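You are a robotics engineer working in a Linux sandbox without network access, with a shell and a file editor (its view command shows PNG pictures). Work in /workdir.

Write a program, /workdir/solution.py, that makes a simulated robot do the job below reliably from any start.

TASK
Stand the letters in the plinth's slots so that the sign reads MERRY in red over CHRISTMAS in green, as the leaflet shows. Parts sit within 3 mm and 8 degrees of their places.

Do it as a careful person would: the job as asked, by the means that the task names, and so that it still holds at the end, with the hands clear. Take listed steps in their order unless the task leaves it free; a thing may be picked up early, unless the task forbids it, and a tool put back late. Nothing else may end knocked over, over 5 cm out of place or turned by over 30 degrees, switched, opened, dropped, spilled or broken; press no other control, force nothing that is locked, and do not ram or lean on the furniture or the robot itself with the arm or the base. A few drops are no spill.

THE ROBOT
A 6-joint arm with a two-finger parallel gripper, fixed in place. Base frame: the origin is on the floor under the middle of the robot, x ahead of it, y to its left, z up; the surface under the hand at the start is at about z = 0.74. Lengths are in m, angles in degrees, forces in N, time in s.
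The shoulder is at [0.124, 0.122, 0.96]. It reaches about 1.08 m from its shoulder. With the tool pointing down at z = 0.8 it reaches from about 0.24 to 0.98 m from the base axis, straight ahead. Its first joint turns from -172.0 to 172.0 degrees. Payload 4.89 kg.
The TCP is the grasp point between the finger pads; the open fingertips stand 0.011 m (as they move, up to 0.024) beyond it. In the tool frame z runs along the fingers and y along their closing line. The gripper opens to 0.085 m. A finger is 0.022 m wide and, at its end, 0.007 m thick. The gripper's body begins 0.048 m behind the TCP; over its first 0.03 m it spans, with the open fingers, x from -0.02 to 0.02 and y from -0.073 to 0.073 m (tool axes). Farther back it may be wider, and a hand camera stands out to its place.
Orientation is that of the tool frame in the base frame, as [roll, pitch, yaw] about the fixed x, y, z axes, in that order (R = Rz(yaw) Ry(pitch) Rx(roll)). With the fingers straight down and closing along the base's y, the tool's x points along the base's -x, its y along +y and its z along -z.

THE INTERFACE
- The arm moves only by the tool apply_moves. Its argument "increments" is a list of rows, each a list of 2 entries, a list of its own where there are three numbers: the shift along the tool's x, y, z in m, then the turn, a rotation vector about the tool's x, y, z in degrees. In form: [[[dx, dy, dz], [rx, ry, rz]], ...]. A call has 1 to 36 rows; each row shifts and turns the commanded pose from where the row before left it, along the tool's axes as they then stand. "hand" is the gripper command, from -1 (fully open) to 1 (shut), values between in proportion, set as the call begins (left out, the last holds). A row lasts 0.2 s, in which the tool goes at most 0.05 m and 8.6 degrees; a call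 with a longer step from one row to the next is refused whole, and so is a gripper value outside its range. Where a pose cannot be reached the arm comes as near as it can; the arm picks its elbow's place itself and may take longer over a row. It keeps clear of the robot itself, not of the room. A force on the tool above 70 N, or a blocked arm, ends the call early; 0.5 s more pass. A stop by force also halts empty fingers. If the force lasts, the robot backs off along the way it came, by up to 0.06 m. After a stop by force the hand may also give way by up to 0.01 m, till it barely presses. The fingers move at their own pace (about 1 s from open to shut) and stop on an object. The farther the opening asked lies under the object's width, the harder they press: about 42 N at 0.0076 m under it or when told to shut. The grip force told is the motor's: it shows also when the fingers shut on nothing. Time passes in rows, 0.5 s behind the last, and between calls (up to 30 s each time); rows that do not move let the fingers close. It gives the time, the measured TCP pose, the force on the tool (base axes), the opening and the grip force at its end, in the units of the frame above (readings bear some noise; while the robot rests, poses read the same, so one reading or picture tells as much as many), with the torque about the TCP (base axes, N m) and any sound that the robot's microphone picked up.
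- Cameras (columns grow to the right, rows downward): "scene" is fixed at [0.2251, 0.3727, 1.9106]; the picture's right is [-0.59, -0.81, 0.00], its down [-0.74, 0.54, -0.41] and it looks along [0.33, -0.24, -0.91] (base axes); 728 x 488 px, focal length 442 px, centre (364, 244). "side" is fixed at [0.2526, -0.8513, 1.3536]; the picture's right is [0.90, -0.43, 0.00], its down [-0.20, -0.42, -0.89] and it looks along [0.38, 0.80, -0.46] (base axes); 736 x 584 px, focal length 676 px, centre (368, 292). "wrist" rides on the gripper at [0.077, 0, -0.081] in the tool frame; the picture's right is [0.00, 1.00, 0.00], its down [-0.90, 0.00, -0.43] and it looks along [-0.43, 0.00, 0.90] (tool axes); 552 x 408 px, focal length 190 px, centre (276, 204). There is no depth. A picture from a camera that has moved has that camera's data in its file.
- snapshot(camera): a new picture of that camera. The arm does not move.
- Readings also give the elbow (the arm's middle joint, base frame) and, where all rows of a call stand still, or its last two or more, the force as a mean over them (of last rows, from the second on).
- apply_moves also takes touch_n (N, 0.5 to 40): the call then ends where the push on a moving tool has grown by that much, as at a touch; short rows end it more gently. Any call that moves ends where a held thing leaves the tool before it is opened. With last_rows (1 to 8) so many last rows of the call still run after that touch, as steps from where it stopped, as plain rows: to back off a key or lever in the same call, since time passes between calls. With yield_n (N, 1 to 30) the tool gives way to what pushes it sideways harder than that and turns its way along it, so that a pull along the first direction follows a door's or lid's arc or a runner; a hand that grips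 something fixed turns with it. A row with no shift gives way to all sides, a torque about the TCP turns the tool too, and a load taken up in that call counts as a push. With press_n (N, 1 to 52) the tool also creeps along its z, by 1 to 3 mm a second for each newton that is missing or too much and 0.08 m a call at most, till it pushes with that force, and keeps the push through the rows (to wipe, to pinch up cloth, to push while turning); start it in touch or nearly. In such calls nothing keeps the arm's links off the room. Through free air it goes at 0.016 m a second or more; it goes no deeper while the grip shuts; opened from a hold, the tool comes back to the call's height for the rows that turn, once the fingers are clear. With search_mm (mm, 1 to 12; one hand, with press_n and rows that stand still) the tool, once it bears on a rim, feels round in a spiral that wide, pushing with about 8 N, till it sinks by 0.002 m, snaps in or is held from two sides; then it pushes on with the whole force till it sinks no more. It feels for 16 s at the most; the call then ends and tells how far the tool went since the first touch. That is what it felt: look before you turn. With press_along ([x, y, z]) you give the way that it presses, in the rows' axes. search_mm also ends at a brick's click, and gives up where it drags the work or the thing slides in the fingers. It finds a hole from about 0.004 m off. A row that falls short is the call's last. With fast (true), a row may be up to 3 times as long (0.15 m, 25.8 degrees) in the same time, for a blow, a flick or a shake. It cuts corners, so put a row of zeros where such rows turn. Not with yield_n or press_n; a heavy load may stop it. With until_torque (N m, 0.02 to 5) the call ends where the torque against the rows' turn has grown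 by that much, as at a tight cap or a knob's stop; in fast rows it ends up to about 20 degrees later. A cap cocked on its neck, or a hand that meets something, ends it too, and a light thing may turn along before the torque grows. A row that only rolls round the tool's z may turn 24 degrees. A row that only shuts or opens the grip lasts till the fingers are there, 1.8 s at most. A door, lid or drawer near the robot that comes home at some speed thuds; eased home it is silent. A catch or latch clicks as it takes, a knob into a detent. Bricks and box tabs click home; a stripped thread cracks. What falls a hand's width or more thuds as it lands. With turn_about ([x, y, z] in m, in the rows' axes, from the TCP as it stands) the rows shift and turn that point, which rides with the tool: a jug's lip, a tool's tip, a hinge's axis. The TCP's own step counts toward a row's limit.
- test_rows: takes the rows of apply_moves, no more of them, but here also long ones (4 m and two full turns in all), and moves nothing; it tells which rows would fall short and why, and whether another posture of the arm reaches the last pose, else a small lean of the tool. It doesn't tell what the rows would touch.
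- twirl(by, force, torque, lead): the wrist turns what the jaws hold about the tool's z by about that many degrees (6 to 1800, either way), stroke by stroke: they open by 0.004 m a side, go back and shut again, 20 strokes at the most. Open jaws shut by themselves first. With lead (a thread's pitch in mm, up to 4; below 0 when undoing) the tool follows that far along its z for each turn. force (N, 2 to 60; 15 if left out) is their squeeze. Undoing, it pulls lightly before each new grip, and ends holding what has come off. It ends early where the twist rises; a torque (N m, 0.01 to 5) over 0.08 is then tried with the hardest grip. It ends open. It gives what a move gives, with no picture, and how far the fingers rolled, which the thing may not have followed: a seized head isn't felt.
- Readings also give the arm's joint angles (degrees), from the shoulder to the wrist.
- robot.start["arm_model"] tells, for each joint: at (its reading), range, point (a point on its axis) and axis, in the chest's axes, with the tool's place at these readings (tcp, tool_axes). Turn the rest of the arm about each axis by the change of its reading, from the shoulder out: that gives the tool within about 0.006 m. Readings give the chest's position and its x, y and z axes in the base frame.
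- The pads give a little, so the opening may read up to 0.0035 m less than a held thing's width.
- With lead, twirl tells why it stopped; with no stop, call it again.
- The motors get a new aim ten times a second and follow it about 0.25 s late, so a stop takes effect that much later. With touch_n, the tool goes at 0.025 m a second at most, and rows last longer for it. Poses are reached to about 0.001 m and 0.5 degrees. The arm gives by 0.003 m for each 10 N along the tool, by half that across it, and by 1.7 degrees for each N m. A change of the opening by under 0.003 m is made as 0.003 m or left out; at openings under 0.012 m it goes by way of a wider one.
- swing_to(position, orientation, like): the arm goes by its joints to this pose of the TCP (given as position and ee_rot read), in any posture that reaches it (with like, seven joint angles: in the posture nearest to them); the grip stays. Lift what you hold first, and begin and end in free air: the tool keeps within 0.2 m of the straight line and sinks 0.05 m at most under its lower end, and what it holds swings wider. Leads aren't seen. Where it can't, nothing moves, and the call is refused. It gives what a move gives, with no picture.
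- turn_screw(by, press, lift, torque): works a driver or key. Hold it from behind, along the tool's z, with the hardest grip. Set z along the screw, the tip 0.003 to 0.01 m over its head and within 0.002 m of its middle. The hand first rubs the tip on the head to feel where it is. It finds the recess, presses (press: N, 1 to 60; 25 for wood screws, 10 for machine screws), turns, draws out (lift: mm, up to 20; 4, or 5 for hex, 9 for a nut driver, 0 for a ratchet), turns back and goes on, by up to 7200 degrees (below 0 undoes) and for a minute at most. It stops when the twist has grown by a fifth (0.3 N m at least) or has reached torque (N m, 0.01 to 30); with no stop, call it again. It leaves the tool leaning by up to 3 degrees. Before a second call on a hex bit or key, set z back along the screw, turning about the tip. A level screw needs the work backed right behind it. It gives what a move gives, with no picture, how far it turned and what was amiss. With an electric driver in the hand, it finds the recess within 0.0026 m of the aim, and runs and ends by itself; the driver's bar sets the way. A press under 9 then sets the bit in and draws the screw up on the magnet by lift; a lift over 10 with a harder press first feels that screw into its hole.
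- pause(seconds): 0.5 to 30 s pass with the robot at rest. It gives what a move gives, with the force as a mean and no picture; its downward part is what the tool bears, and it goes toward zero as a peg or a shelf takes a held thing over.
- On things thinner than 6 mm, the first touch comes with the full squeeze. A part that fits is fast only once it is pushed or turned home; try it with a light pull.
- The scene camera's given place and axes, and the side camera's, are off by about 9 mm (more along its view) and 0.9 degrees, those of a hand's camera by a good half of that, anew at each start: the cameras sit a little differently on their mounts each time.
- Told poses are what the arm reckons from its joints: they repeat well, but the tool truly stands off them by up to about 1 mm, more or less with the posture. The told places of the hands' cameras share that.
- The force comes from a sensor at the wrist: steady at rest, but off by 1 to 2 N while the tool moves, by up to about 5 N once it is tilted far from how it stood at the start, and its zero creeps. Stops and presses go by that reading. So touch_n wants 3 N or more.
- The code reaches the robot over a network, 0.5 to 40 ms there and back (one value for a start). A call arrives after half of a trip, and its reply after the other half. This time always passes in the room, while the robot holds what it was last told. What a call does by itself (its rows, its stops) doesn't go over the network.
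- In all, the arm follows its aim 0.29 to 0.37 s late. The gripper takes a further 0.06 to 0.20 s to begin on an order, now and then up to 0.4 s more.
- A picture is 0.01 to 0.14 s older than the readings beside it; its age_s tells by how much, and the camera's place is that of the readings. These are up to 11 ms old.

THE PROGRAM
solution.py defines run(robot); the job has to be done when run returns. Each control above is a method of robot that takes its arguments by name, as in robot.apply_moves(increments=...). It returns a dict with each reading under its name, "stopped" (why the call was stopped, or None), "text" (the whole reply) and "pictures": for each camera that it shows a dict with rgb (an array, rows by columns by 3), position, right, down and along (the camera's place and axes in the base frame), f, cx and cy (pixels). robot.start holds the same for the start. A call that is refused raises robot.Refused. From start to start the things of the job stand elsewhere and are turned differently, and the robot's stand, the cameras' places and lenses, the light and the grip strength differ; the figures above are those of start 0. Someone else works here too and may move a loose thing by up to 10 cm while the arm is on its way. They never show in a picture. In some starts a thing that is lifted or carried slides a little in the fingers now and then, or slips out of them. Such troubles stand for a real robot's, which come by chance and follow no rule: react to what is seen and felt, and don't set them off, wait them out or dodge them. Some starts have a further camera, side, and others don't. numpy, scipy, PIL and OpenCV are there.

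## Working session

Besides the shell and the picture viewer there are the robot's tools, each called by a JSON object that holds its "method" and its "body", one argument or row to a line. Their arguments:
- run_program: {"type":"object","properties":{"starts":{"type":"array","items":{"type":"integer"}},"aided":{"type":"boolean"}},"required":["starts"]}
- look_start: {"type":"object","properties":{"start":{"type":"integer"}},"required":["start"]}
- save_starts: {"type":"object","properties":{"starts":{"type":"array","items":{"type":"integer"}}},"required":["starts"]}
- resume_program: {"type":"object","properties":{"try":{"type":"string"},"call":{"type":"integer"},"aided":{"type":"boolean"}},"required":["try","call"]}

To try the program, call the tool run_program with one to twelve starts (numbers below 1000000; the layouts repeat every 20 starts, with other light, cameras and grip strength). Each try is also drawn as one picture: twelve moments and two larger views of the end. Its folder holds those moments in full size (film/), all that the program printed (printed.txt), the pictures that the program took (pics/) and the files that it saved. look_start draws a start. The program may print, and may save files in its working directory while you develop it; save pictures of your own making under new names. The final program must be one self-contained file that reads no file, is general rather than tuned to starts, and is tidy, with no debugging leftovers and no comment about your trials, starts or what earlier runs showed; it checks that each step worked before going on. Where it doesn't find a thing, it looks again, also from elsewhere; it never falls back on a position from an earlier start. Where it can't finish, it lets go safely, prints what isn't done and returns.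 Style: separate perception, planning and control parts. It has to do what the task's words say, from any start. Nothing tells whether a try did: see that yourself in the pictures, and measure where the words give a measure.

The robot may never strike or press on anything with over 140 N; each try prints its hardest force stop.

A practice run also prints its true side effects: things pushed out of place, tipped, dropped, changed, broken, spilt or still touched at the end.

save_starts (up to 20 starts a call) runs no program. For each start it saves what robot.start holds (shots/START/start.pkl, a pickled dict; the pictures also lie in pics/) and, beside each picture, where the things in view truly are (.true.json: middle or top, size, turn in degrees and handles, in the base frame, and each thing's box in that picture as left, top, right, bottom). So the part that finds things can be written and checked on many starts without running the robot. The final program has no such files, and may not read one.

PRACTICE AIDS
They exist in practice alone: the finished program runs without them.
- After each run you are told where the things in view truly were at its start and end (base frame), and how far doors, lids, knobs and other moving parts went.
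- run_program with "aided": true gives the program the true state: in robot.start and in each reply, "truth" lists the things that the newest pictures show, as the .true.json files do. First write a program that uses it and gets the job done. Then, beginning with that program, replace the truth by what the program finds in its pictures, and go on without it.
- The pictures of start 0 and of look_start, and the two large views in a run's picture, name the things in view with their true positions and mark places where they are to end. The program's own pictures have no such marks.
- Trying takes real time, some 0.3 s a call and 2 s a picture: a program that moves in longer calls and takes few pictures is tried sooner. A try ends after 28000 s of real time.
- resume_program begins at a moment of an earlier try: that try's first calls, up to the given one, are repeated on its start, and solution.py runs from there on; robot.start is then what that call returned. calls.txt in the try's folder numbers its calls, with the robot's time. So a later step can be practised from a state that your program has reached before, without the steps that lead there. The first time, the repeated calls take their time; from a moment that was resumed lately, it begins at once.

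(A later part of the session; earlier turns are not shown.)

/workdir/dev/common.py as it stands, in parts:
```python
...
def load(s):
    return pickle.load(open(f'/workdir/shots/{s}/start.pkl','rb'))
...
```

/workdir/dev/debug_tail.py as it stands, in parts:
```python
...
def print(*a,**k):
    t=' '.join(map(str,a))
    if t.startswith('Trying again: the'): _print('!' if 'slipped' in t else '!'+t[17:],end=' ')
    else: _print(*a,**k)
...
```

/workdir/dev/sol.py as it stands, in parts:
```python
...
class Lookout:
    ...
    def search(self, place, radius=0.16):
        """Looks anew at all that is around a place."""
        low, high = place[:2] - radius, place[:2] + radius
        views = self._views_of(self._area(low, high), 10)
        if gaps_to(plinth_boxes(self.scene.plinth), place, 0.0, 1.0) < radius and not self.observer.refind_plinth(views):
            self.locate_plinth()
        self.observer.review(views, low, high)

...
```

```bash
cd /workdir; ls runs | tail -30; cat dev/runlog.py; cat dev/debug_tail.py; cat runs/022_start56/calls.txt | tail -40
```

```text
012_start19
012_start20
012_start34
013_start21
013_start22
013_start23
013_start25
013_start27
013_start28
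014_start0
015_start28
016_start21
017_start25
018_start40
018_start41
018_start42
018_start43
018_start44
018_start45
019_start40
019_start42
019_start44
020_start46
020_start49
020_start52
020_start56
020_start57
020_start59
021_start56
022_start56
from common import *
import sys,time,os
import sol as S
from sol import *
class Run:
    def __init__(s,name):
        s.dir=sorted(glob.glob(f'/workdir/runs/{name}*'))[-1] if not os.path.isdir(f'/workdir/runs/{name}') else f'/workdir/runs/{name}'
        d=pickle.load(open(s.dir+'/log.pkl','rb')); s.log={e['n']:e for e in d['log']}; s.start=d['start']
        files=sorted(int(os.path.basename(f).split('_')[0]) for f in glob.glob(s.dir+'/pics/*_wrist.json')); shots=[n for n,e in s.log.items() if e['name']=='snapshot']
        s.file=dict(zip([0]+shots,files)); assert len(files)==len(shots)+1,(len(files),len(shots))
        s.lens=Lens(s.pic(0),make_pose(s.start['position'],turn('xyz',s.start['ee_rot'])))
        last=[e for e in d['log'] if e['state']][-1]['state']; s.lens.error=last['error']; s.lens.table_tint=last['tint']; s.lens.calibrated=True
    def pic(s,n):
        n=s.file[n]
        p=json.load(open(f'{s.dir}/pics/{n:03d}_wrist.json')); p['rgb']=np.ascontiguousarray(cv2.imread(f'{s.dir}/pics/{n:03d}_wrist.png')[...,::-1]); return p
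    def view(s,n): return View(s.lens,s.pic(n),s.log[n]['state']['opening'])
    def shots(s,who=None,a=0,b=10**6): return [n for n,e in s.log.items() if e['state'] and a<=n<=b and (who is None or who in e['who'])]
    def scene(s,n):
        st=s.log[n]['state']; sc=Scene(); sc.letters=[Letter(c,ch,p,None if k is None else SLOTS[k]) for c,ch,p,k in st['letters']]
        if st['plinth'] is not None: sc.plinth=st['plinth']; sc.table=sc.plinth[2,3]
        if st['leaflet'] is not None: sc.place_leaflet(st['leaflet'])
        return sc
    def truth(s,n,name=None):
        t=s.log[n]['rep'].get('truth') or []
        t=t['things'] if isinstance(t,dict) else t
        return [x for x in t if name is None or name in x['name']]
    def tool(s,n):
        while 'position' not in s.log[n]['rep']: n-=1
        r=s.log[n]['rep']; return make_pose(r['position'],turn('xyz',r['ee_rot']))
    def show(s,a,b):
        for n in range(a,b+1):
            e=s.log[n]; r=e['rep']; w='<'.join(x for x in e['who'][:5] if x not in('_call','g','w','look'))
            if e['name']=='snapshot': print(n,'pic',w)
            else: print(n,w,len(e['kw'].get('increments',[])),np.round(r['position'],4),np.round(r['ee_rot']),'F',np.round(r['ft_force'],1),'M',np.round(r['moment'],3),r['gripper_width'],(r['stopped'] or '')[:60])


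import pickle, sys, time, traceback, copy
LOG=[]; _run=run; _Job=Job; STATE={}
def _who(n=2):
    f=sys._getframe(n); out=[]
    while f and len(out)<7:
        out.append(f.f_code.co_name); f=f.f_back
    return out
_print=print
def print(*a,**k):
    t=' '.join(map(str,a))
    if t.startswith('Trying again: the'): _print('!' if 'slipped' in t else '!'+t[17:],end=' ')
    else: _print(*a,**k)
def _snap():
    j=STATE.get('job')
    if not j: return {}
    sc,h=j.scene,j.handler
    return dict(plinth=sc.plinth,leaflet=sc.leaflet,error=j.arm.lens.error,tint=j.arm.lens.table_tint,opening=j.arm.opening,letters=[(l.colour,l.char,l.pose,SLOTS.index(l.slot) if l.slot else None) for l in sc.letters],
        held=h.letter and (h.letter.colour,h.letter.char,h.grasp.pose,h.grasp.width,None))
class Proxy:
    def __init__(s,r): s.r=r; s.start=r.start; s.Refused=r.Refused; s.n=0
    def __getattr__(s,name):
        def call(**kw):
            s.n+=1; who=_who(); rep=getattr(s.r,name)(**kw)
            LOG.append(dict(n=s.n,name=name,who=who,kw=kw,rep={k:v for k,v in rep.items() if k!='pictures'},state=_snap() if name=='snapshot' else None,cpu=time.process_time()))
            if rep.get('stopped') and not any(x in who for x in('_put_down','_slide')) and '_push_home' not in who and 'left the tool' not in rep['stopped']: print(f'\n  [{s.n}] STOP',who[2],str(rep['stopped'])[8:70])
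            return rep
        return call
class Job(_Job):
    def __init__(s,r):
        super().__init__(r); STATE['job']=s; STATE['r']=r
def _wrap(cls,name,after):
    f=getattr(cls,name)
    def g(self,*a,**k):
        r=f(self,*a,**k); after(self,r,*a); return r
    g.__name__='w'; setattr(cls,name,g)
NOTE=[]
def _pre(cls,name,before):
    f=getattr(cls,name)
    def g(self,*a,**k):
        before(self,*a)
        try: return f(self,*a,**k)
        finally:
            print(' '.join(NOTE),end='; '); NOTE.clear()
    setattr(cls,name,g)
def _lean(t): return np.degrees(np.arccos(np.clip(-t[2,2],-1,1)))
_pre(Handler,'carry_out',lambda s,t:NOTE.append(f"{STATE['r'].n} {'drag' if t.pressed else 'push'} {t.letter} {(t.shift[:2]/MM).round()}") if isinstance(t,Slide) else NOTE.append(f"{STATE['r'].n} {t.letter.colour[0]}{t.letter.char}{'' if t.slot else '>t'} {'F' if t.grasp.by_faces else 'E%d/'%(t.grasp.width/MM)}{_lean(t.take.tool):.0f}{' pull' if t.pull.any() else ''}"))
def _rel(s,leave):
    d=(s.arm.pose[:3,3]-leave.tool[:3,3])/MM; np.abs(d).max()>1.9 and NOTE.append(f'd{d[0]:.1f},{d[1]:.1f},{d[2]:.1f}')
_f=Handler._release
def _r2(s,leave): _rel(s,leave); return _f(s,leave)
Handler._release=_r2
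def _rv(s,r,*a):
    c=s.scene.clutter; LOG[-1]['clutter']=(c.corners,c.height.copy(),c.bare.copy(),s.scene.heaps.astype(np.float32)[::4])
    if s.scene.missing: print(f"  [{STATE['r'].n}] review: missing",[c[0]+ch for c,ch in s.scene.missing])
_wrap(Observer,'review',_rv)
def _cs(s,r):
    if s.scene.empty_slots: print('  check: empty',[str(x) for x in s.scene.empty_slots])
_wrap(Lookout,'check_sign',_cs)
RNG=np.random.default_rng(1)
_hv=Handler._insert
def _hv2(s,slot,leave):
    global DROPS
    if RNG.random()<STRESS and DROPS<MAXDROPS:
        DROPS+=1; arm=s.arm; goal=shifted(leave.tool,0.075*UP); held=to_world(inverse(s.grasp.pose),s.letter.shape.skin)
        route=arm.planner.route(arm.aim,goal,arm.opening,held) or []; stops=[arm.aim,*route]
        way=np.concatenate([arm.planner.line(a,b) for a,b in zip(stops,stops[1:])]+[shifted(goal,-steps(0,0.075-LIFT,0.012)[:,None]*UP)])
        k=int((len(way)-1)*(1-RNG.random()**1.6)); k0=max(k-3,0); arm.go(way[k0],held)
        nxt=way[min(k+4,len(way)-1)]; arm.command=None
        arm.follow([nxt],step=0.045,hand=float(1-2*(s.grasp.width+0.008)/0.085)); arm.rise(0.05); arm.set_opening(0.0); NOTE.append(f'DROP{k}/{len(way)}'); s._check_hold()
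    return _hv(s,slot,leave)
Handler._insert=_hv2; DROPS=0
_adv=Job._advance; MOVES=0
def _adv2(s,letter,slot):
    global MOVES
    if STRESS and MOVES<2 and not letter.views and not letter.staged and letter.pose[2,3]<s.scene.table+0.002 and RNG.random()<0.2:
        MOVES+=1; d=turn('z',RNG.uniform(0,360))@[RNG.uniform(0.01,0.1),0,0]; letter.pose=shifted(letter.pose,d); print(f'MOVED{np.linalg.norm(d)/MM:.0f}',end=' ')
    r=_adv(s,letter,slot)
    if not r: print('NOWAY',letter,end='; ')
    return r
Job._advance=_adv2
_bs=Job.build_sign
def _bs2(s):
    try: _bs(s)
    except Exception: traceback.print_exc(file=sys.stdout,limit=-3); raise
Job.build_sign=_bs2
def run(robot):
    global RNG; RNG=np.random.default_rng(int(robot.start['pictures']['wrist']['rgb'].sum()))
    p=Proxy(robot)
    try: _run(p)
    except Exception: traceback.print_exc(file=sys.stdout)
    finally:
        j=STATE['job']
        pickle.dump(dict(log=LOG,start={k:v for k,v in robot.start.items() if k!='pictures'}),open('log.pkl','wb'))
        print('calls',p.n,'cpu',round(time.process_time()),'t',j.arm.reply.get('time_s'))
131 250.8 s apply_moves
132 250.8 s snapshot
133 252.5 s apply_moves
134 252.5 s snapshot
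135 255.1 s apply_moves
136 255.1 s snapshot
137 257.8 s apply_moves
138 257.8 s snapshot
139 263.9 s apply_moves
140 263.9 s snapshot
141 265.7 s apply_moves
142 265.8 s snapshot
143 268.4 s apply_moves
144 268.4 s snapshot
145 271.1 s apply_moves
146 271.1 s snapshot
147 272.5 s apply_moves
148 272.5 s snapshot
149 274.0 s apply_moves
150 274.0 s snapshot
151 282.1 s apply_moves
152 282.2 s snapshot
153 285.8 s apply_moves
154 285.8 s snapshot
155 288.9 s apply_moves
156 295.4 s apply_moves
157 295.4 s snapshot
158 299.1 s apply_moves
159 300.5 s apply_moves
160 301.3 s apply_moves
161 303.5 s apply_moves
162 310.6 s apply_moves
163 310.6 s snapshot
164 313.7 s apply_moves
165 313.7 s snapshot
166 317.5 s apply_moves
167 331.3 s apply_moves
168 332.7 s apply_moves
169 334.2 s apply_moves
170 335.6 s apply_moves
```

```bash
cd /workdir; cat src/d2_scene.py
```

```text
def track_plinth(views, plinth, letters, reaches=(3.0, 2.0)):
    """Draws the plinth's pose onto its edges and the letters in it; None if the pictures don't show it near there."""
    seated = [letter for letter in letters if letter.slot]
    points, inward = plinth_edges([slot for slot in SLOTS if slot not in [letter.slot for letter in seated]], True)
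    patches = [(letter, patch) for letter in seated for patch in patches_of(
        views, letter.middle, letter.colour, 2, plinth_boxes(plinth), [other for other in letters if other is not letter])]
    for reach in reaches:
        world, way = to_world(plinth, points), inward @ plinth[:3, :3].T
        parts, expected = [], 0
        for view in views:
            found, at, normal = measure_edges(view, world, way, reach, plinth_boxes(plinth))
            gain = dot(view.project(world + way * MM) - view.project(world), normal)
            shift = dot(at - view.project(world), normal) / np.maximum(gain, 0.01) * MM
            parts.append([part[found & (gain > 0.4)] for part in (world, way, shift, np.minimum(gain, 1.5) ** 2)])
            expected += (view.shows(world + 2 * MM * UP, plinth_boxes(plinth)) & (gain > 0.4)).sum()
        found = sum(len(part[0]) for part in parts)
        for letter, patch in patches:
            at, normal, shift, labels = patch.contour_misfit(letter.shape, letter.slot.seat(plinth), reach * MM)
            parts.append([part[labels == PAINT] for part in (at, normal, shift, np.full(len(at), 0.1 * patch.weight))])
        at, normal, shift, weights = (np.concatenate(part) for part in zip(*parts))
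        arm, normal = to_local(plinth, at), normal @ plinth[:3, :3]
        rows = np.column_stack([normal[:, :2], np.cross(arm, normal)[:, 2] / 0.1])
        change = robust_solve(rows, shift, weights, 0.3 * reach * MM)
        plinth = moved_on_table(plinth, change * [1, 1, 1 / 0.1])
    fitting = np.abs(shift - rows @ change)[:found] < 1.2 * MM
    return plinth if fitting.sum() > max(8, 0.3 * expected) else None


# ======================================================================================
# Perception: the scene as a whole
# ======================================================================================


class Clutter:
    """The height of the other things on the table, and where the table is bare."""

    CELL = 2.5 * MM
    LEVELS = np.array([21, 45, 70, 95, 120, 150]) * MM

    def __init__(self, low, high, table):
        self.table = table
        self.volume = Volume(low, high, [table + HOLDER_HEIGHT - MM], self.CELL)
        self.corners = np.array([[*low[:2], table], [*high[:2], table + self.LEVELS[-1]]])
        self.places = self.volume.points(grid([0], *map(range, self.volume.size)).astype(int))
        self.height = np.zeros(self.volume.size, np.float32)
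        self.bare = np.zeros(self.volume.size, bool)
        self._fields = []

    def _pixels(self, points):
        return (points[..., :2] - self.volume.low)[..., ::-1] / self.CELL

    def _spread(self, mask):
        """The distance of each cell from the mask."""
        return np.minimum(cv2.distanceTransform((~mask).view(np.uint8), cv2.DIST_L2, 5), 400) * np.float32(self.CELL)

    def _thick(self, mask, radius):
        """The parts of the mask that a disc of that radius fits into."""
        return mask & (self._spread(self._spread(~mask) > radius) < 1.5 * radius)

    def _straight(self, mask, length):
        """The parts of the mask that lie on straight lines of that length."""
        half, wide = int(length / self.CELL / 2), cv2.dilate(mask.view(np.uint8), np.ones((2, 2), np.uint8))
        lines = np.zeros_like(wide)
        for angle in np.radians(np.arange(0, 180, 5)):
            end = np.round(half * np.array([np.cos(angle), np.sin(angle)])).astype(int)
            kernel = cv2.line(np.zeros((2 * half + 1,) * 2, np.uint8), tuple(half - end), tuple(half + end), 1)
            lines |= cv2.morphologyEx(wide, cv2.MORPH_OPEN, kernel)
        return mask & (self._spread(lines > 0) < 0.015)

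    def update(self, views, low, high, blockers, letters, heaps):
        """Maps the holders, the tray's rim and the heaps (a cloud of points) between low and high anew."""
        def images_of(view):
            vote = 1 - np.maximum(*view.paint.values()) / np.float32(255)
            light = view.brightness
            ridge = ramp(light / (cv2.morphologyEx(light, cv2.MORPH_OPEN, np.ones((9, 9))) + 0.01), 1.05, 1.18)
            return [view.greyness * ramp(light, 0.2, 0.3) * vote, ridge * vote, vote]

        grey, ridge, votes = np.moveaxis(self.volume.gather(views, images_of, blockers)[0], -1, 0)
        seen = votes > 0.6
        low_things = self._thick(seen & (grey < 0.12 * votes), 0.02)
        low_things |= self._straight(seen & (ridge > 0.4 * votes) & (grey > 0.5 * votes), 0.09)
        for letter in letters:
            if letter.corners[:, 2].min() < self.table + 4 * MM:
                low_things &= letter.distance(self.places).reshape(seen.shape) > 2.5 * MM
        height = low_things * self.LEVELS[0]
        cells = np.clip(np.round(self._pixels(heaps)).astype(int), 0, np.array(height.shape[::-1]) - 1)
        np.maximum.at(height, (cells[:, 1], cells[:, 0]), heaps[:, 2] - self.table)
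        inside = ((self.places[:, :2] > low[:2]) & (self.places[:, :2] < high[:2])).all(1).reshape(seen.shape)
        self.height[inside] = height[inside]
        self.bare[inside] = ~self._thick(~seen | (grey < 0.8 * votes), 0.014)[inside]
        self._fields = [self._spread(self.height > below + 1e-4) for below in np.r_[0, self.LEVELS[:-1]]]

    def distance(self, points):
        pixels, height = self._pixels(points), points[..., 2] - self.table
        return np.min([np.hypot(np.maximum(sample(field, pixels, 1.0) - self.CELL / 2, 0), np.maximum(height - level, 0))
                       for field, level in zip(self._fields, self.LEVELS)], axis=0)

    def room(self, points):
        """How far the table is bare around each point."""
        return sample(self._spread(~self.bare | (self.height > 0)), self._pixels(points))


class Scene:
    """What is known of the table and of the things on it."""

    def __init__(self):
        self.table = TABLE_GUESS
        self.plinth = None
        self.leaflet = None
        self.wall = None
        self.letters = []
        self.clutter = None
        self.heaps = np.zeros((0, 3))  # points of large things that are as red as the letters
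        self.failed_grasps = []  # poses of the tool

    def place_plinth(self, pose):
        self.plinth, self.table = pose, pose[2, 3]
        for letter in self.letters:
            if letter.slot:
                letter.pose = letter.slot.seat(pose)

    def place_leaflet(self, pose):
        """Notes the leaflet's pose. The wall begins right behind the place where its foot is first seen."""
        self.leaflet = pose
        self.wall = self.wall or leaflet_boxes(pose)[1].corners[:, 0].max() + 0.01

    def others(self, letter):
        return [other for other in self.letters if other is not letter]

    @property
    def empty_slots(self):
        return [slot for slot in SLOTS if all(letter.slot != slot for letter in self.letters)]

    @property
    def missing(self):
        """The letters (colour, char) whose place isn't known."""
        return list((Counter(INVENTORY) - Counter((letter.colour, letter.char) for letter in self.letters)).elements())

    @property
    def front_lane(self):
        """An x at which the hand can cross the table well in front of the leaflet."""
        return 0.55 if self.plinth is None else self.plinth[0, 3] - 0.1

    @property
    def blockers(self):
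        """The boxes of the plinth and the leaflet."""
        boxes = [] if self.plinth is None else plinth_boxes(self.plinth)
        return boxes + ([] if self.leaflet is None else leaflet_boxes(self.leaflet))

    @property
    def fixtures(self):
        """The wall, the mantel shelf on it and the leaflet's stand; until they are seen, all that is behind the plinth."""
        if self.leaflet is None:
            return [Box.between(np.eye(4), (self.front_lane + 0.2, -2, 0), (3, 2, 3))]
        return [Box.between(np.eye(4), (self.wall, -2, 0), (3, 2, 3)),
                Box.between(np.eye(4), (self.wall - 0.32, -2, self.table + 0.6), (3, 2, 3)),
                Box.between(self.leaflet, (0.09, -LEAFLET_HALF, 0), (LEAFLET_DEPTH, LEAFLET_HALF, 0.15))]

    @property
    def things(self):
        return self.blockers + self.fixtures + self.letters + ([] if self.clutter is None else [self.clutter])


class Observer:
    """Brings the scene up to date with what pictures show."""

    def __init__(self, scene):
        self.scene = scene

    def _patches(self, letter, views, least_share=0.35):
        scene = self.scene
        patches = patches_of(views, letter.middle, letter.colour, 6, scene.blockers, scene.others(letter),
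                             scene.heaps if letter.colour == "red" else None)
        return [patch for patch in patches if patch.shown_share(letter.shape, letter.pose) > least_share]

    def _rename(self, letter, char):
        """Gives the letter another name, and its old name to a loose letter that had the new one."""
        namesakes = [other for other in self.scene.letters
                     if (other.colour, other.char) == (letter.colour, char) and other.slot is None]
        if (letter.colour, char) in self.scene.missing:
            letter.char = char
        elif namesakes:
            other = min(namesakes, key=lambda item: len(item.views))
            other.char, other.views, letter.char = letter.char, (), char
        return letter.char == char

    def confirm(self, letter, views):
        """Fits the letter anew, checking its name and its facing. False if it is gone, None if the views can't tell."""
        patches = self._patches(letter, views)
        if len(patches) < 2:
            return None
        score, pose = settle_pose(patches, letter.shape, letter.pose)
        rivals = [(agreement(patches, shape_of(char), pose @ facing), char, pose @ facing)
                  for char in ALPHABETS[letter.colour] for facing in (np.eye(4), ABOUT_FACE)]
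        best, char, turned = max(rivals, key=score_of)
        if best > max(score + 0.02, 0.75) and (char == letter.char or self._rename(letter, char)):
            score, pose = settle_pose(patches, letter.shape, turned)
        if score < LEAST_AGREEMENT:
            return False
        letter.pose = pose
        self._note_seat(letter)
        return True

    def recheck(self, letter, view):
        """Whether one more view shows the letter where it was; if so, its pose is refined."""
        patches = self._patches(letter, [view], 0.25)
        if not patches:
            return True
        pose = fit_pose(patches, letter.shape, letter.pose, np.eye(6)[[0, 1, 5]], (4, 3, 2))
        if agreement(patches, letter.shape, pose) < 0.5 or not letter.is_near(pose, 3 * MM, 8):
            return False
        if letter.views:
            patches += self._patches(letter, letter.views)
            letter.pose = fit_pose(patches, letter.shape, *at_rest(letter.pose), (1.5, 1.5))
        return True

    def follow_plinth(self, views):
        """Whether the views show the plinth near its known place; if so, its pose is refined."""
        pose = track_plinth(views, self.scene.plinth, self.scene.letters, (6.0, 3.0, 2.0))
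        if pose is not None:
            self.scene.place_plinth(pose)
        return pose is not None

    def refind_plinth(self, views):
        """Whether the views show the plinth, wherever it has been moved to; if so, its pose is noted."""
        scene = self.scene
        rough = find_plinth(views, scene.empty_slots, scene.table, scene.plinth[:2, 3] - 0.16, scene.plinth[:2, 3] + 0.16)
        if rough is None:
            return False
        if distance_between(rough, scene.plinth) > 7 * MM or angle_between(rough, scene.plinth) > 2:
            scene.place_plinth(rough)
        return self.follow_plinth(views)

    def _note_seat(self, letter):
        letter.slot = None
        for slot in self.scene.empty_slots:
            if str(slot) == str(letter) and any(letter.is_near(seat, 3.5 * MM, 10) for seat in slot.seats(self.scene.plinth)):
                letter.slot, letter.pose = slot, slot.seat(self.scene.plinth)

    def review(self, views, low, high):
        """Checks the known letters between low and high, finds missing ones there, and maps the other things."""
        scene = self.scene
        for letter in list(scene.letters):
            if (letter.middle[:2] > low).all() and (letter.middle[:2] < high).all():
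                letter.views = ()
                if self.confirm(letter, views) is False:
                    scene.letters.remove(letter)
        clouds = paint_clouds(views, low - 0.04, high + 0.04, scene.table, scene.blockers)
        elsewhere = ((scene.heaps[:, :2] < low - 0.04) | (scene.heaps[:, :2] > high + 0.04)).any(1)
        heaps = [lump[::3] for lump in lumps(clouds["red"]) if len(lump) >= HEAP_SIZE]
        scene.heaps = np.vstack([scene.heaps[elsewhere], *heaps])
        for leaning in (False, True):
            for letter in find_letters(views, clouds, scene.missing, scene.letters, scene.table, scene.blockers, leaning):
                self._note_seat(letter)
                scene.letters.append(letter)
        scene.clutter = scene.clutter or Clutter(low, high, scene.table)
        scene.clutter.update(views, low, high, scene.blockers, scene.letters, scene.heaps)


def gaps_to(things, points, radii, limit):
    """The gap between each ball and the nearest of the things, up to the limit."""
    shape, radii = points.shape[:-1], np.broadcast_to(radii, points.shape[:-1]).reshape(-1)
    points = points.reshape(-1, 3)
    gaps = np.full(len(points), limit)
    if not len(points):
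        return gaps.reshape(shape)
    low, high = points.T - (radii + limit), points.T + (radii + limit)
    lowest, highest = low.min(1), high.max(1)
    for thing in things:
        corners = thing.corners
        a, b = corners.min(0), corners.max(0)
        if (lowest < b).all() and (highest > a).all():
            near = np.flatnonzero((low[2] < b[2]) & (high[0] > a[0]) & (low[0] < b[0])
                                  & (high[1] > a[1]) & (low[1] < b[1]) & (high[2] > a[2]))
            if len(near):
                gaps[near] = np.minimum(gaps[near], thing.distance(points[near]) - radii[near])
    return gaps.reshape(shape)
```

```bash
cd /workdir/dev; export OMP_NUM_THREADS=1 OPENBLAS_NUM_THREADS=1; cat > t28.py <<'EOF'
import glob,pickle,numpy as np,re
from scipy.spatial.transform import Rotation as R
for d in sorted(glob.glob('/workdir/runs/0*')):
    try: log=pickle.load(open(d+'/log.pkl','rb'))['log']
    except Exception as e: continue
    for i,e in enumerate(log):
        if e['name']=='apply_moves' and e['kw'].get('search_mm'):
            a=log[i-1]['rep']; b=e['rep']
            if 'position' not in a: continue
            dp=(np.array(b['position'])-a['position'])*1000
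            ang=lambda a,b:np.degrees((R.from_euler('xyz',b['ee_rot'],degrees=True)*R.from_euler('xyz',a['ee_rot'],degrees=True).inv()).magnitude())
            lean=np.degrees(np.arccos(-R.from_euler('xyz',a['ee_rot'],degrees=True).as_matrix()[2,2]))
            nxt=[x for x in log[i+1:i+5]]
            rel=[x for x in nxt if 'relax' in x['who']]
            s=''
            if rel: c=rel[0]['rep']; s=f"relax d{np.round((np.array(c['position'])-a['position'])*1000,1)} a{ang(a,c):.1f}"
            t=b['text']; m=re.search(r'[^\n]*(search|felt|sank|sunk)[^\n]*',t)
            print(d[-11:],e['n'],e['kw']['search_mm'],f'lean{lean:.0f}',np.round(dp,1),f'a{ang(a,b):.1f}',s,'|',(b['stopped'] or '')[:150])
EOF
python3 t28.py
```

```text
/009_start0 76 4 lean0 [  1.8  -1.  -16.1] a0.5  | stopped in row 3: it sank and bears again, or is held from two sides; the commanded pose is now the measured one
/009_start0 83 4 lean0 [ -0.9  -1.1 -16.4] a0.5  | stopped in row 3: it sank and bears again, or is held from two sides; the commanded pose is now the measured one
/009_start0 90 4 lean0 [  2.1   1.7 -15.9] a1.2  | stopped in row 3: it sank and bears again, or is held from two sides; the commanded pose is now the measured one
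/009_start0 97 4 lean0 [  2.9  -0.5 -17.5] a0.4  | stopped in row 3: it sank and bears again, or is held from two sides; the commanded pose is now the measured one
/009_start0 104 4 lean0 [  1.7  -3.5 -17.1] a0.3  | stopped in row 3: it sank and bears again, or is held from two sides; the commanded pose is now the measured one
/010_start1 92 4 lean0 [  0.1   1.  -18.3] a0.3  | stopped in row 3: it sank and bears again, or is held from two sides; the commanded pose is now the measured one
/010_start1 113 4 lean0 [ -1.7  -1.1 -18.3] a1.6  | stopped in row 3: it sank and bears again, or is held from two sides; the commanded pose is now the measured one
/010_start1 134 4 lean0 [ -0.2   0.6 -18.5] a0.4  | stopped in row 3: it sank and bears again, or is held from two sides; the commanded pose is now the measured one
/010_start1 155 4 lean0 [ -0.9   3.2 -18. ] a1.3  | stopped in row 3: it sank and bears again, or is held from two sides; the commanded pose is now the measured one
/010_start1 177 4 lean0 [ -0.4   0.8 -23. ] a0.4  | stopped in row 3: it sank and bears again, or is held from two sides; the commanded pose is now the measured one
/010_start1 203 4 lean15 [  1.9  -1.  -19. ] a0.6  | 
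/010_start1 243 4 lean0 [ -1.5  -0.3 -18.1] a1.5  | stopped in row 3: it sank and bears again, or is held from two sides; the commanded pose is now the measured one
/010_start1 265 4 lean0 [ -1.2   3.4 -17.7] a1.1  | stopped in row 3: it sank and bears again, or is held from two sides; the commanded pose is now the measured one
/010_start1 286 4 lean0 [ -2.9  -0.5 -15.7] a2.5  | stopped in row 3: it sank and bears again, or is held from two sides; the commanded pose is now the measured one
/010_start1 311 4 lean0 [ -0.3   0.5 -20. ] a0.6  | 
/010_start1 332 4 lean0 [ -0.2   2.5 -18.6] a1.3  | stopped in row 3: it sank and bears again, or is held from two sides; the commanded pose is now the measured one
/010_start1 354 4 lean0 [ -0.8   1.3 -19.1] a1.6  | 
/010_start1 375 4 lean15 [ -1.4  -0.1 -19.2] a1.5  | stopped in row 3: it sank and bears again, or is held from two sides; the commanded pose is now the measured one
/010_start1 396 4 lean0 [ -0.6   1.8 -19.5] a1.1  | 
/010_start2 91 4 lean0 [ -1.2   1.6 -18.1] a1.4  | stopped in row 3: it sank and bears again, or is held from two sides; the commanded pose is now the measured one
/010_start2 113 4 lean0 [ -0.2   1.4 -18.2] a1.5  | stopped in row 3: it sank and bears again, or is held from two sides; the commanded pose is now the measured one
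/010_start2 134 4 lean0 [ -0.7  -1.7 -18.2] a1.7  | stopped in row 3: it sank and bears again, or is held from two sides; the commanded pose is now the measured one
/010_start2 155 4 lean0 [ -1.9  -2.3 -18.8] a1.2  | 
/010_start2 176 4 lean0 [ -1.1  -0.9 -17.8] a1.9  | stopped in row 3: it sank and bears again, or is held from two sides; the commanded pose is now the measured one
/010_start2 197 4 lean0 [ -0.6  -1.5 -18.6] a1.8  | stopped in row 3: it sank and bears again, or is held from two sides; the commanded pose is now the measured one
/010_start2 218 4 lean0 [ -0.1  -3.9 -18.3] a1.3  | stopped in row 3: it sank and bears again, or is held from two sides; the commanded pose is now the measured one
/010_start2 239 4 lean0 [ -3.5   0.7 -19.6] a1.1  | 
/010_start2 260 4 lean0 [  0.8  -2.5 -18. ] a1.4  | stopped in row 3: it sank and bears again, or is held from two sides; the commanded pose is now the measured one
/010_start2 282 4 lean0 [ -0.5  -1.2 -18.8] a0.3  | stopped in row 3: it sank and bears again, or is held from two sides; the commanded pose is now the measured one
/010_start2 303 4 lean0 [  0.    2.7 -17.4] a1.6  | stopped in row 3: it sank and bears again, or is held from two sides; the commanded pose is now the measured one
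/010_start2 324 4 lean0 [ -0.3  -3.5 -18. ] a0.9  | stopped in row 3: it sank and bears again, or is held from two sides; the commanded pose is now the measured one
/010_start2 345 4 lean0 [ -0.6  -2.2 -18.3] a1.3  | stopped in row 3: it sank and bears again, or is held from two sides; the commanded pose is now the measured one
/010_start2 366 4 lean0 [  0.    1.4 -18.6] a1.2  | stopped in row 3: it sank and bears again, or is held from two sides; the commanded pose is now the measured one
/010_start3 91 4 lean45 [ -1.1   0.6 -20.8] a1.1  | stopped in row 3: it sank and bears again, or is held from two sides; the commanded pose is now the measured one
/010_start3 112 4 lean0 [ -0.8   0.4 -18.6] a0.3  | stopped in row 3: it sank and bears again, or is held from two sides; the commanded pose is now the measured one
/010_start3 133 4 lean0 [ -2.9   0.9 -19.1] a2.6  | stopped in row 3: it sank and bears again, or is held from two sides; the commanded pose is now the measured one
/010_start3 154 4 leannan [ -1.   -2.7 -19. ] a1.2  | stopped in row 3: it sank and bears again, or is held from two sides; the commanded pose is now the measured one
/010_start3 175 4 lean0 [ -1.   -0.8 -21. ] a1.2  | 
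/010_start3 196 4 lean0 [ -1.3   2.9 -18.7] a0.9  | stopped in row 3: it sank and bears again, or is held from two sides; the commanded pose is now the measured one
/010_start3 218 4 lean0 [ -0.9  -2.3 -18.7] a1.4  | stopped in row 3: it sank and bears again, or is held from two sides; the commanded pose is now the measured one
/010_start3 239 4 lean0 [ -2.4  -2.1 -18.9] a1.8  | stopped in row 3: it sank and bears again, or is held from two sides; the commanded pose is now the measured one
/010_start3 260 4 lean0 [ -0.2   0.7 -23.8] a0.6  | stopped in row 3: it sank and bears again, or is held from two sides; the commanded pose is now the measured one
/010_start3 285 4 lean0 [ -2.6  -1.9 -21.1] a2.0  | stopped in row 3: it sank and bears again, or is held from two sides; the commanded pose is now the measured one
/010_start3 306 4 lean0 [ -0.2   0.5 -18.8] a0.9  | stopped in row 3: it sank and bears again, or is held from two sides; the commanded pose is now the measured one
/010_start3 327 4 lean0 [  0.2   0.3 -19.9] a0.4  | stopped in row 3: it sank and bears again, or is held from two sides; the commanded pose is now the measured one
/010_start3 367 4 lean0 [ -2.    0.2 -20.9] a1.6  | stopped in row 3: it sank and bears again, or is held from two sides; the commanded pose is now the measured one
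/010_start3 388 4 lean0 [ -3.7   0.2 -19.5] a2.0  | stopped in row 3: it sank and bears again, or is held from two sides; the commanded pose is now the measured one
/010_start4 91 4 lean0 [ -0.5  -2.1 -17.4] a0.9  | stopped in row 3: it sank and bears again, or is held from two sides; the commanded pose is now the measured one
/010_start4 112 4 lean0 [ -2.7  -1.2 -19. ] a1.9  | stopped in row 3: it sank and bears again, or is held from two sides; the commanded pose is now the measured one
/010_start4 133 4 lean0 [ -2.   -0.4 -18.7] a1.3  | stopped in row 3: it sank and bears again, or is held from two sides; the commanded pose is now the measured one
/010_start4 230 4 lean45 [ -0.3   0.1 -18.7] a1.0  | stopped in row 3: it sank and bears again, or is held from two sides; the commanded pose is now the measured one
/010_start4 252 4 lean0 [ -0.4   0.  -19.5] a0.6  | stopped in row 3: it sank and bears again, or is held from two sides; the commanded pose is now the measured one
/010_start4 273 4 lean0 [ -2.8   1.2 -19.1] a1.4  | stopped in row 3: it sank and bears again, or is held from two sides; the commanded pose is now the measured one
/010_start4 294 4 lean0 [ -1.9  -0.4 -18.2] a1.1  | stopped in row 3: it sank and bears again, or is held from two sides; the commanded pose is now the measured one
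/010_start4 316 4 lean0 [ -1.2  -2.2 -19.4] a1.7  | stopped in row 3: it sank and bears again, or is held from two sides; the commanded pose is now the measured one
/010_start4 338 4 lean30 [ -4.3  -0.6 -18.2] a1.6  | 
/010_start4 359 4 lean15 [ -1.1  -0.7 -18.5] a1.3  | stopped in row 3: it sank and bears again, or is held from two sides; the commanded pose is now the measured one
/010_start4 381 4 lean0 [  0.3  -1.  -17.8] a1.2  | stopped in row 3: it sank and bears again, or is held from two sides; the commanded pose is now the measured one
/010_start4 403 4 lean0 [ -3.2   0.4 -17.7] a2.8  | stopped in row 3: it sank and bears again, or is held from two sides; the commanded pose is now the measured one
/010_start4 424 4 lean0 [ -3.8   0.5 -18.1] a1.8  | stopped in row 3: it sank and bears again, or is held from two sides; the commanded pose is now the measured one
/010_start4 446 4 lean0 [ -2.9  -0.5 -17.7] a1.5  | stopped in row 3: it sank and bears again, or is held from two sides; the commanded pose is now the measured one
/010_start5 91 4 lean0 [ -1.9   3.3 -17.6] a1.1  | stopped in row 3: it sank and bears again, or is held from two sides; the commanded pose is now the measured one
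/010_start5 113 4 lean0 [ -2.5   2.5 -18.1] a1.4  | stopped in row 3: it sank and bears again, or is held from two sides; the commanded pose is now the measured one
/010_start5 134 4 lean0 [  0.1   1.4 -18. ] a0.6  | stopped in row 3: it sank and bears again, or is held from two sides; the commanded pose is now the measured one
/010_start5 155 4 lean0 [ -1.    2.4 -18.8] a1.9  | stopped in row 3: it sank and bears again, or is held from two sides; the commanded pose is now the measured one
/010_start5 176 4 lean0 [  0.2   2.3 -17.6] a0.9  | stopped in row 3: it sank and bears again, or is held from two sides; the commanded pose is now the measured one
/010_start5 197 4 lean45 [ -5.3   0.3 -18.6] a1.2  | 
/010_start5 218 4 lean0 [ -2.6   0.7 -18.6] a1.7  | stopped in row 3: it sank and bears again, or is held from two sides; the commanded pose is now the measured one
/010_start5 241 4 lean0 [  0.1   1.1 -18.2] a0.9  | stopped in row 3: it sank and bears again, or is held from two sides; the commanded pose is now the measured one
/010_start5 263 4 lean0 [ -1.2  -0.9 -18.2] a1.4  | stopped in row 3: it sank and bears again, or is held from two sides; the commanded pose is now the measured one
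/010_start5 284 4 lean0 [ -2.9  -0.4 -18.9] a1.8  | 
/010_start5 305 4 lean0 [ -0.2   0.9 -18.5] a0.5  | stopped in row 3: it sank and bears again, or is held from two sides; the commanded pose is now the measured one
/010_start5 328 4 lean0 [ -0.8   1.8 -19.4] a1.0  | stopped in row 3: it sank and bears again, or is held from two sides; the commanded pose is now the measured one
/010_start5 349 4 lean0 [ -1.9  -1.1 -17.9] a1.7  | stopped in row 3: it sank and bears again, or is held from two sides; the commanded pose is now the measured one
/010_start5 389 4 lean0 [ -1.3  -0.1 -19. ] a1.9  | stopped in row 3: it sank and bears again, or is held from two sides; the commanded pose is now the measured one
/010_start6 91 4 lean0 [ -0.3  -0.9 -18.5] a0.6  | stopped in row 3: it sank and bears again, or is held from two sides; the commanded pose is now the measured one
/010_start6 112 4 lean0 [ -0.8  -1.3 -18.9] a1.4  | stopped in row 3: it sank and bears again, or is held from two sides; the commanded pose is now the measured one
/010_start6 133 4 lean0 [ -0.2   1.3 -18.8] a1.4  | stopped in row 3: it sank and bears again, or is held from two sides; the commanded pose is now the measured one
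/010_start6 154 4 lean0 [ -0.1  -1.4 -19.5] a1.6  | stopped in row 3: it sank and bears again, or is held from two sides; the commanded pose is now the measured one
/010_start6 176 4 lean0 [  0.8   1.  -19.6] a2.1  | stopped in row 3: it sank and bears again, or is held from two sides; the commanded pose is now the measured one
/010_start6 197 4 lean0 [ -0.5  -2.9 -17.9] a1.1  | stopped in row 3: it sank and bears again, or is held from two sides; the commanded pose is now the measured one
/010_start6 218 4 lean30 [  1.   -3.9 -18.1] a0.9  | stopped in row 3: it sank and bears again, or is held from two sides; the commanded pose is now the measured one
/010_start6 260 4 lean0 [  0.5  -3.  -17.9] a1.8  | stopped in row 3: it sank and bears again, or is held from two sides; the commanded pose is now the measured one
/010_start6 281 4 lean0 [  0.2  -2.  -19.2] a1.2  | stopped in row 3: it sank and bears again, or is held from two sides; the commanded pose is now the measured one
/010_start6 302 4 lean0 [ -0.7  -2.9 -19.5] a1.0  | stopped in row 3: it sank and bears again, or is held from two sides; the commanded pose is now the measured one
/010_start6 323 4 lean0 [  0.1   2.1 -18.9] a1.0  | stopped in row 3: it sank and bears again, or is held from two sides; the commanded pose is now the measured one
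/010_start6 344 4 lean0 [ -3.1  -1.4 -17.7] a2.5  | stopped in row 3: it sank and bears again, or is held from two sides; the commanded pose is now the measured one
/010_start6 366 4 lean14 [  1.   -1.4 -19.3] a0.5  | 
/010_start6 394 4 lean0 [ -1.2  -1.2 -18.6] a1.3  | stopped in row 3: it sank and bears again, or is held from two sides; the commanded pose is now the measured one
011_start10 93 4 lean0 [ -0.5  -1.1 -10.8] a1.5  | stopped in row 5: it sank and bears again, or is held from two sides; the commanded pose is now the measured one
011_start10 115 4 lean0 [ -1.4  -1.3 -10. ] a1.6  | stopped in row 5: it sank and bears again, or is held from two sides; the commanded pose is now the measured one
011_start11 113 4 lean0 [  1.9   0.4 -14.1] a0.6  | stopped in row 5: it sank and bears again, or is held from two sides; the commanded pose is now the measured one
011_start11 358 4 lean0 [  0.5  -1.1 -13.5] a0.9  | stopped in row 5: it sank and bears again, or is held from two sides; the commanded pose is now the measured one
011_start12 135 4 lean0 [ -1.1   1.2 -11.9] a0.7  | stopped in row 5: it sank and bears again, or is held from two sides; the commanded pose is now the measured one
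011_start12 343 4 lean15 [ -0.7  -0.5 -11. ] a0.7  | stopped in row 5: it sank and bears again, or is held from two sides; the commanded pose is now the measured one
011_start12 366 4 lean0 [ -0.7   0.  -11.5] a0.3  | stopped in row 5: it sank and bears again, or is held from two sides; the commanded pose is now the measured one
011_start13 238 4 lean0 [  0.    0.4 -11.5] a0.7  | stopped in row 5: it sank and bears again, or is held from two sides; the commanded pose is now the measured one
012_start10 206 4 lean0 [ -1.   -1.2 -11. ] a1.0  | stopped in row 5: it sank and bears again, or is held from two sides; the commanded pose is now the measured one
012_start10 245 4 lean0 [ -0.2  -1.8 -10.6] a1.5  | stopped in row 5: it sank and bears again, or is held from two sides; the commanded pose is now the measured one
012_start10 266 4 lean0 [  0.3  -3.7 -12.8] a0.4 relax d[  0.2  -2.3 -13.4] a0.9 | stopped in row 5: it sank and bears again, or is held from two sides; the commanded pose is now the measured one
012_start19 317 4 lean0 [ -4.   1. -11.] a1.4  | stopped in row 5: it sank and bears again, or is held from two sides; the commanded pose is now the measured one
012_start20 149 4 lean0 [ -1.7   0.7 -16.5] a2.2 relax d[ -1.    0.4 -18.7] a2.3 | stopped in row 5: it sank and bears again, or is held from two sides; the commanded pose is now the measured one
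013_start22 220 4 lean0 [  0.1   1.8 -10.5] a1.1  | stopped in row 5: it sank and bears again, or is held from two sides; the commanded pose is now the measured one
013_start22 853 4 lean0 [  0.1   0.2 -11.6] a0.6  | stopped in row 5: it sank and bears again, or is held from two sides; the commanded pose is now the measured one
013_start25 434 4 lean0 [  0.9  -0.4 -14. ] a1.4 relax d[  0.9  -0.8 -14.1] a0.6 | stopped in row 5: it sank and bears again, or is held from two sides; the commanded pose is now the measured one
019_start42 434 4 lean0 [ -0.9   0.3 -10.1] a0.9  | stopped in row 5: it sank and bears again, or is held from two sides; the commanded pose is now the measured one
019_start44 129 4 lean0 [-2.9  0.2 -1.3] a1.8 relax d[-5.7 -0.8  2.1] a1.6 | 
019_start44 134 8 lean0 [ -2.2   0.2 -14.5] a0.9 relax d[ -2.2   0.2 -14.6] a0.9 | stopped in row 5: it sank and bears again, or is held from two sides; the commanded pose is now the measured one
019_start44 421 4 lean0 [ 0.5 -0.4 -3. ] a1.1  | 
019_start44 424 8 lean0 [-3.   3.9 -2.8] a1.7  | 
020_start59 172 4 lean0 [ -2.   -1.2 -10.2] a1.7 relax d[ -2.   -1.2 -10.2] a1.7 | stopped in row 5: it sank and bears again, or is held from two sides; the commanded pose is now the measured one
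020_start59 739 4 lean0 [ -0.7  -1.3 -10.4] a1.4 relax d[ -0.7  -1.3 -10.4] a1.4 | stopped in row 5: it sank and bears again, or is held from two sides; the commanded pose is now the measured one
022_start56 52 4 lean61 [ -3.9   6.8 -10.3] a8.3 relax d[ -3.9   6.9 -10.4] a8.3 | stopped in row 5: it sank and bears again, or is held from two sides; the commanded pose is now the measured one/workdir/dev/t28.py:12: RuntimeWarning: invalid value encountered in arccos
  lean=np.degrees(np.arccos(-R.from_euler('xyz',a['ee_rot'],degrees=True).as_matrix()[2,2]))
```

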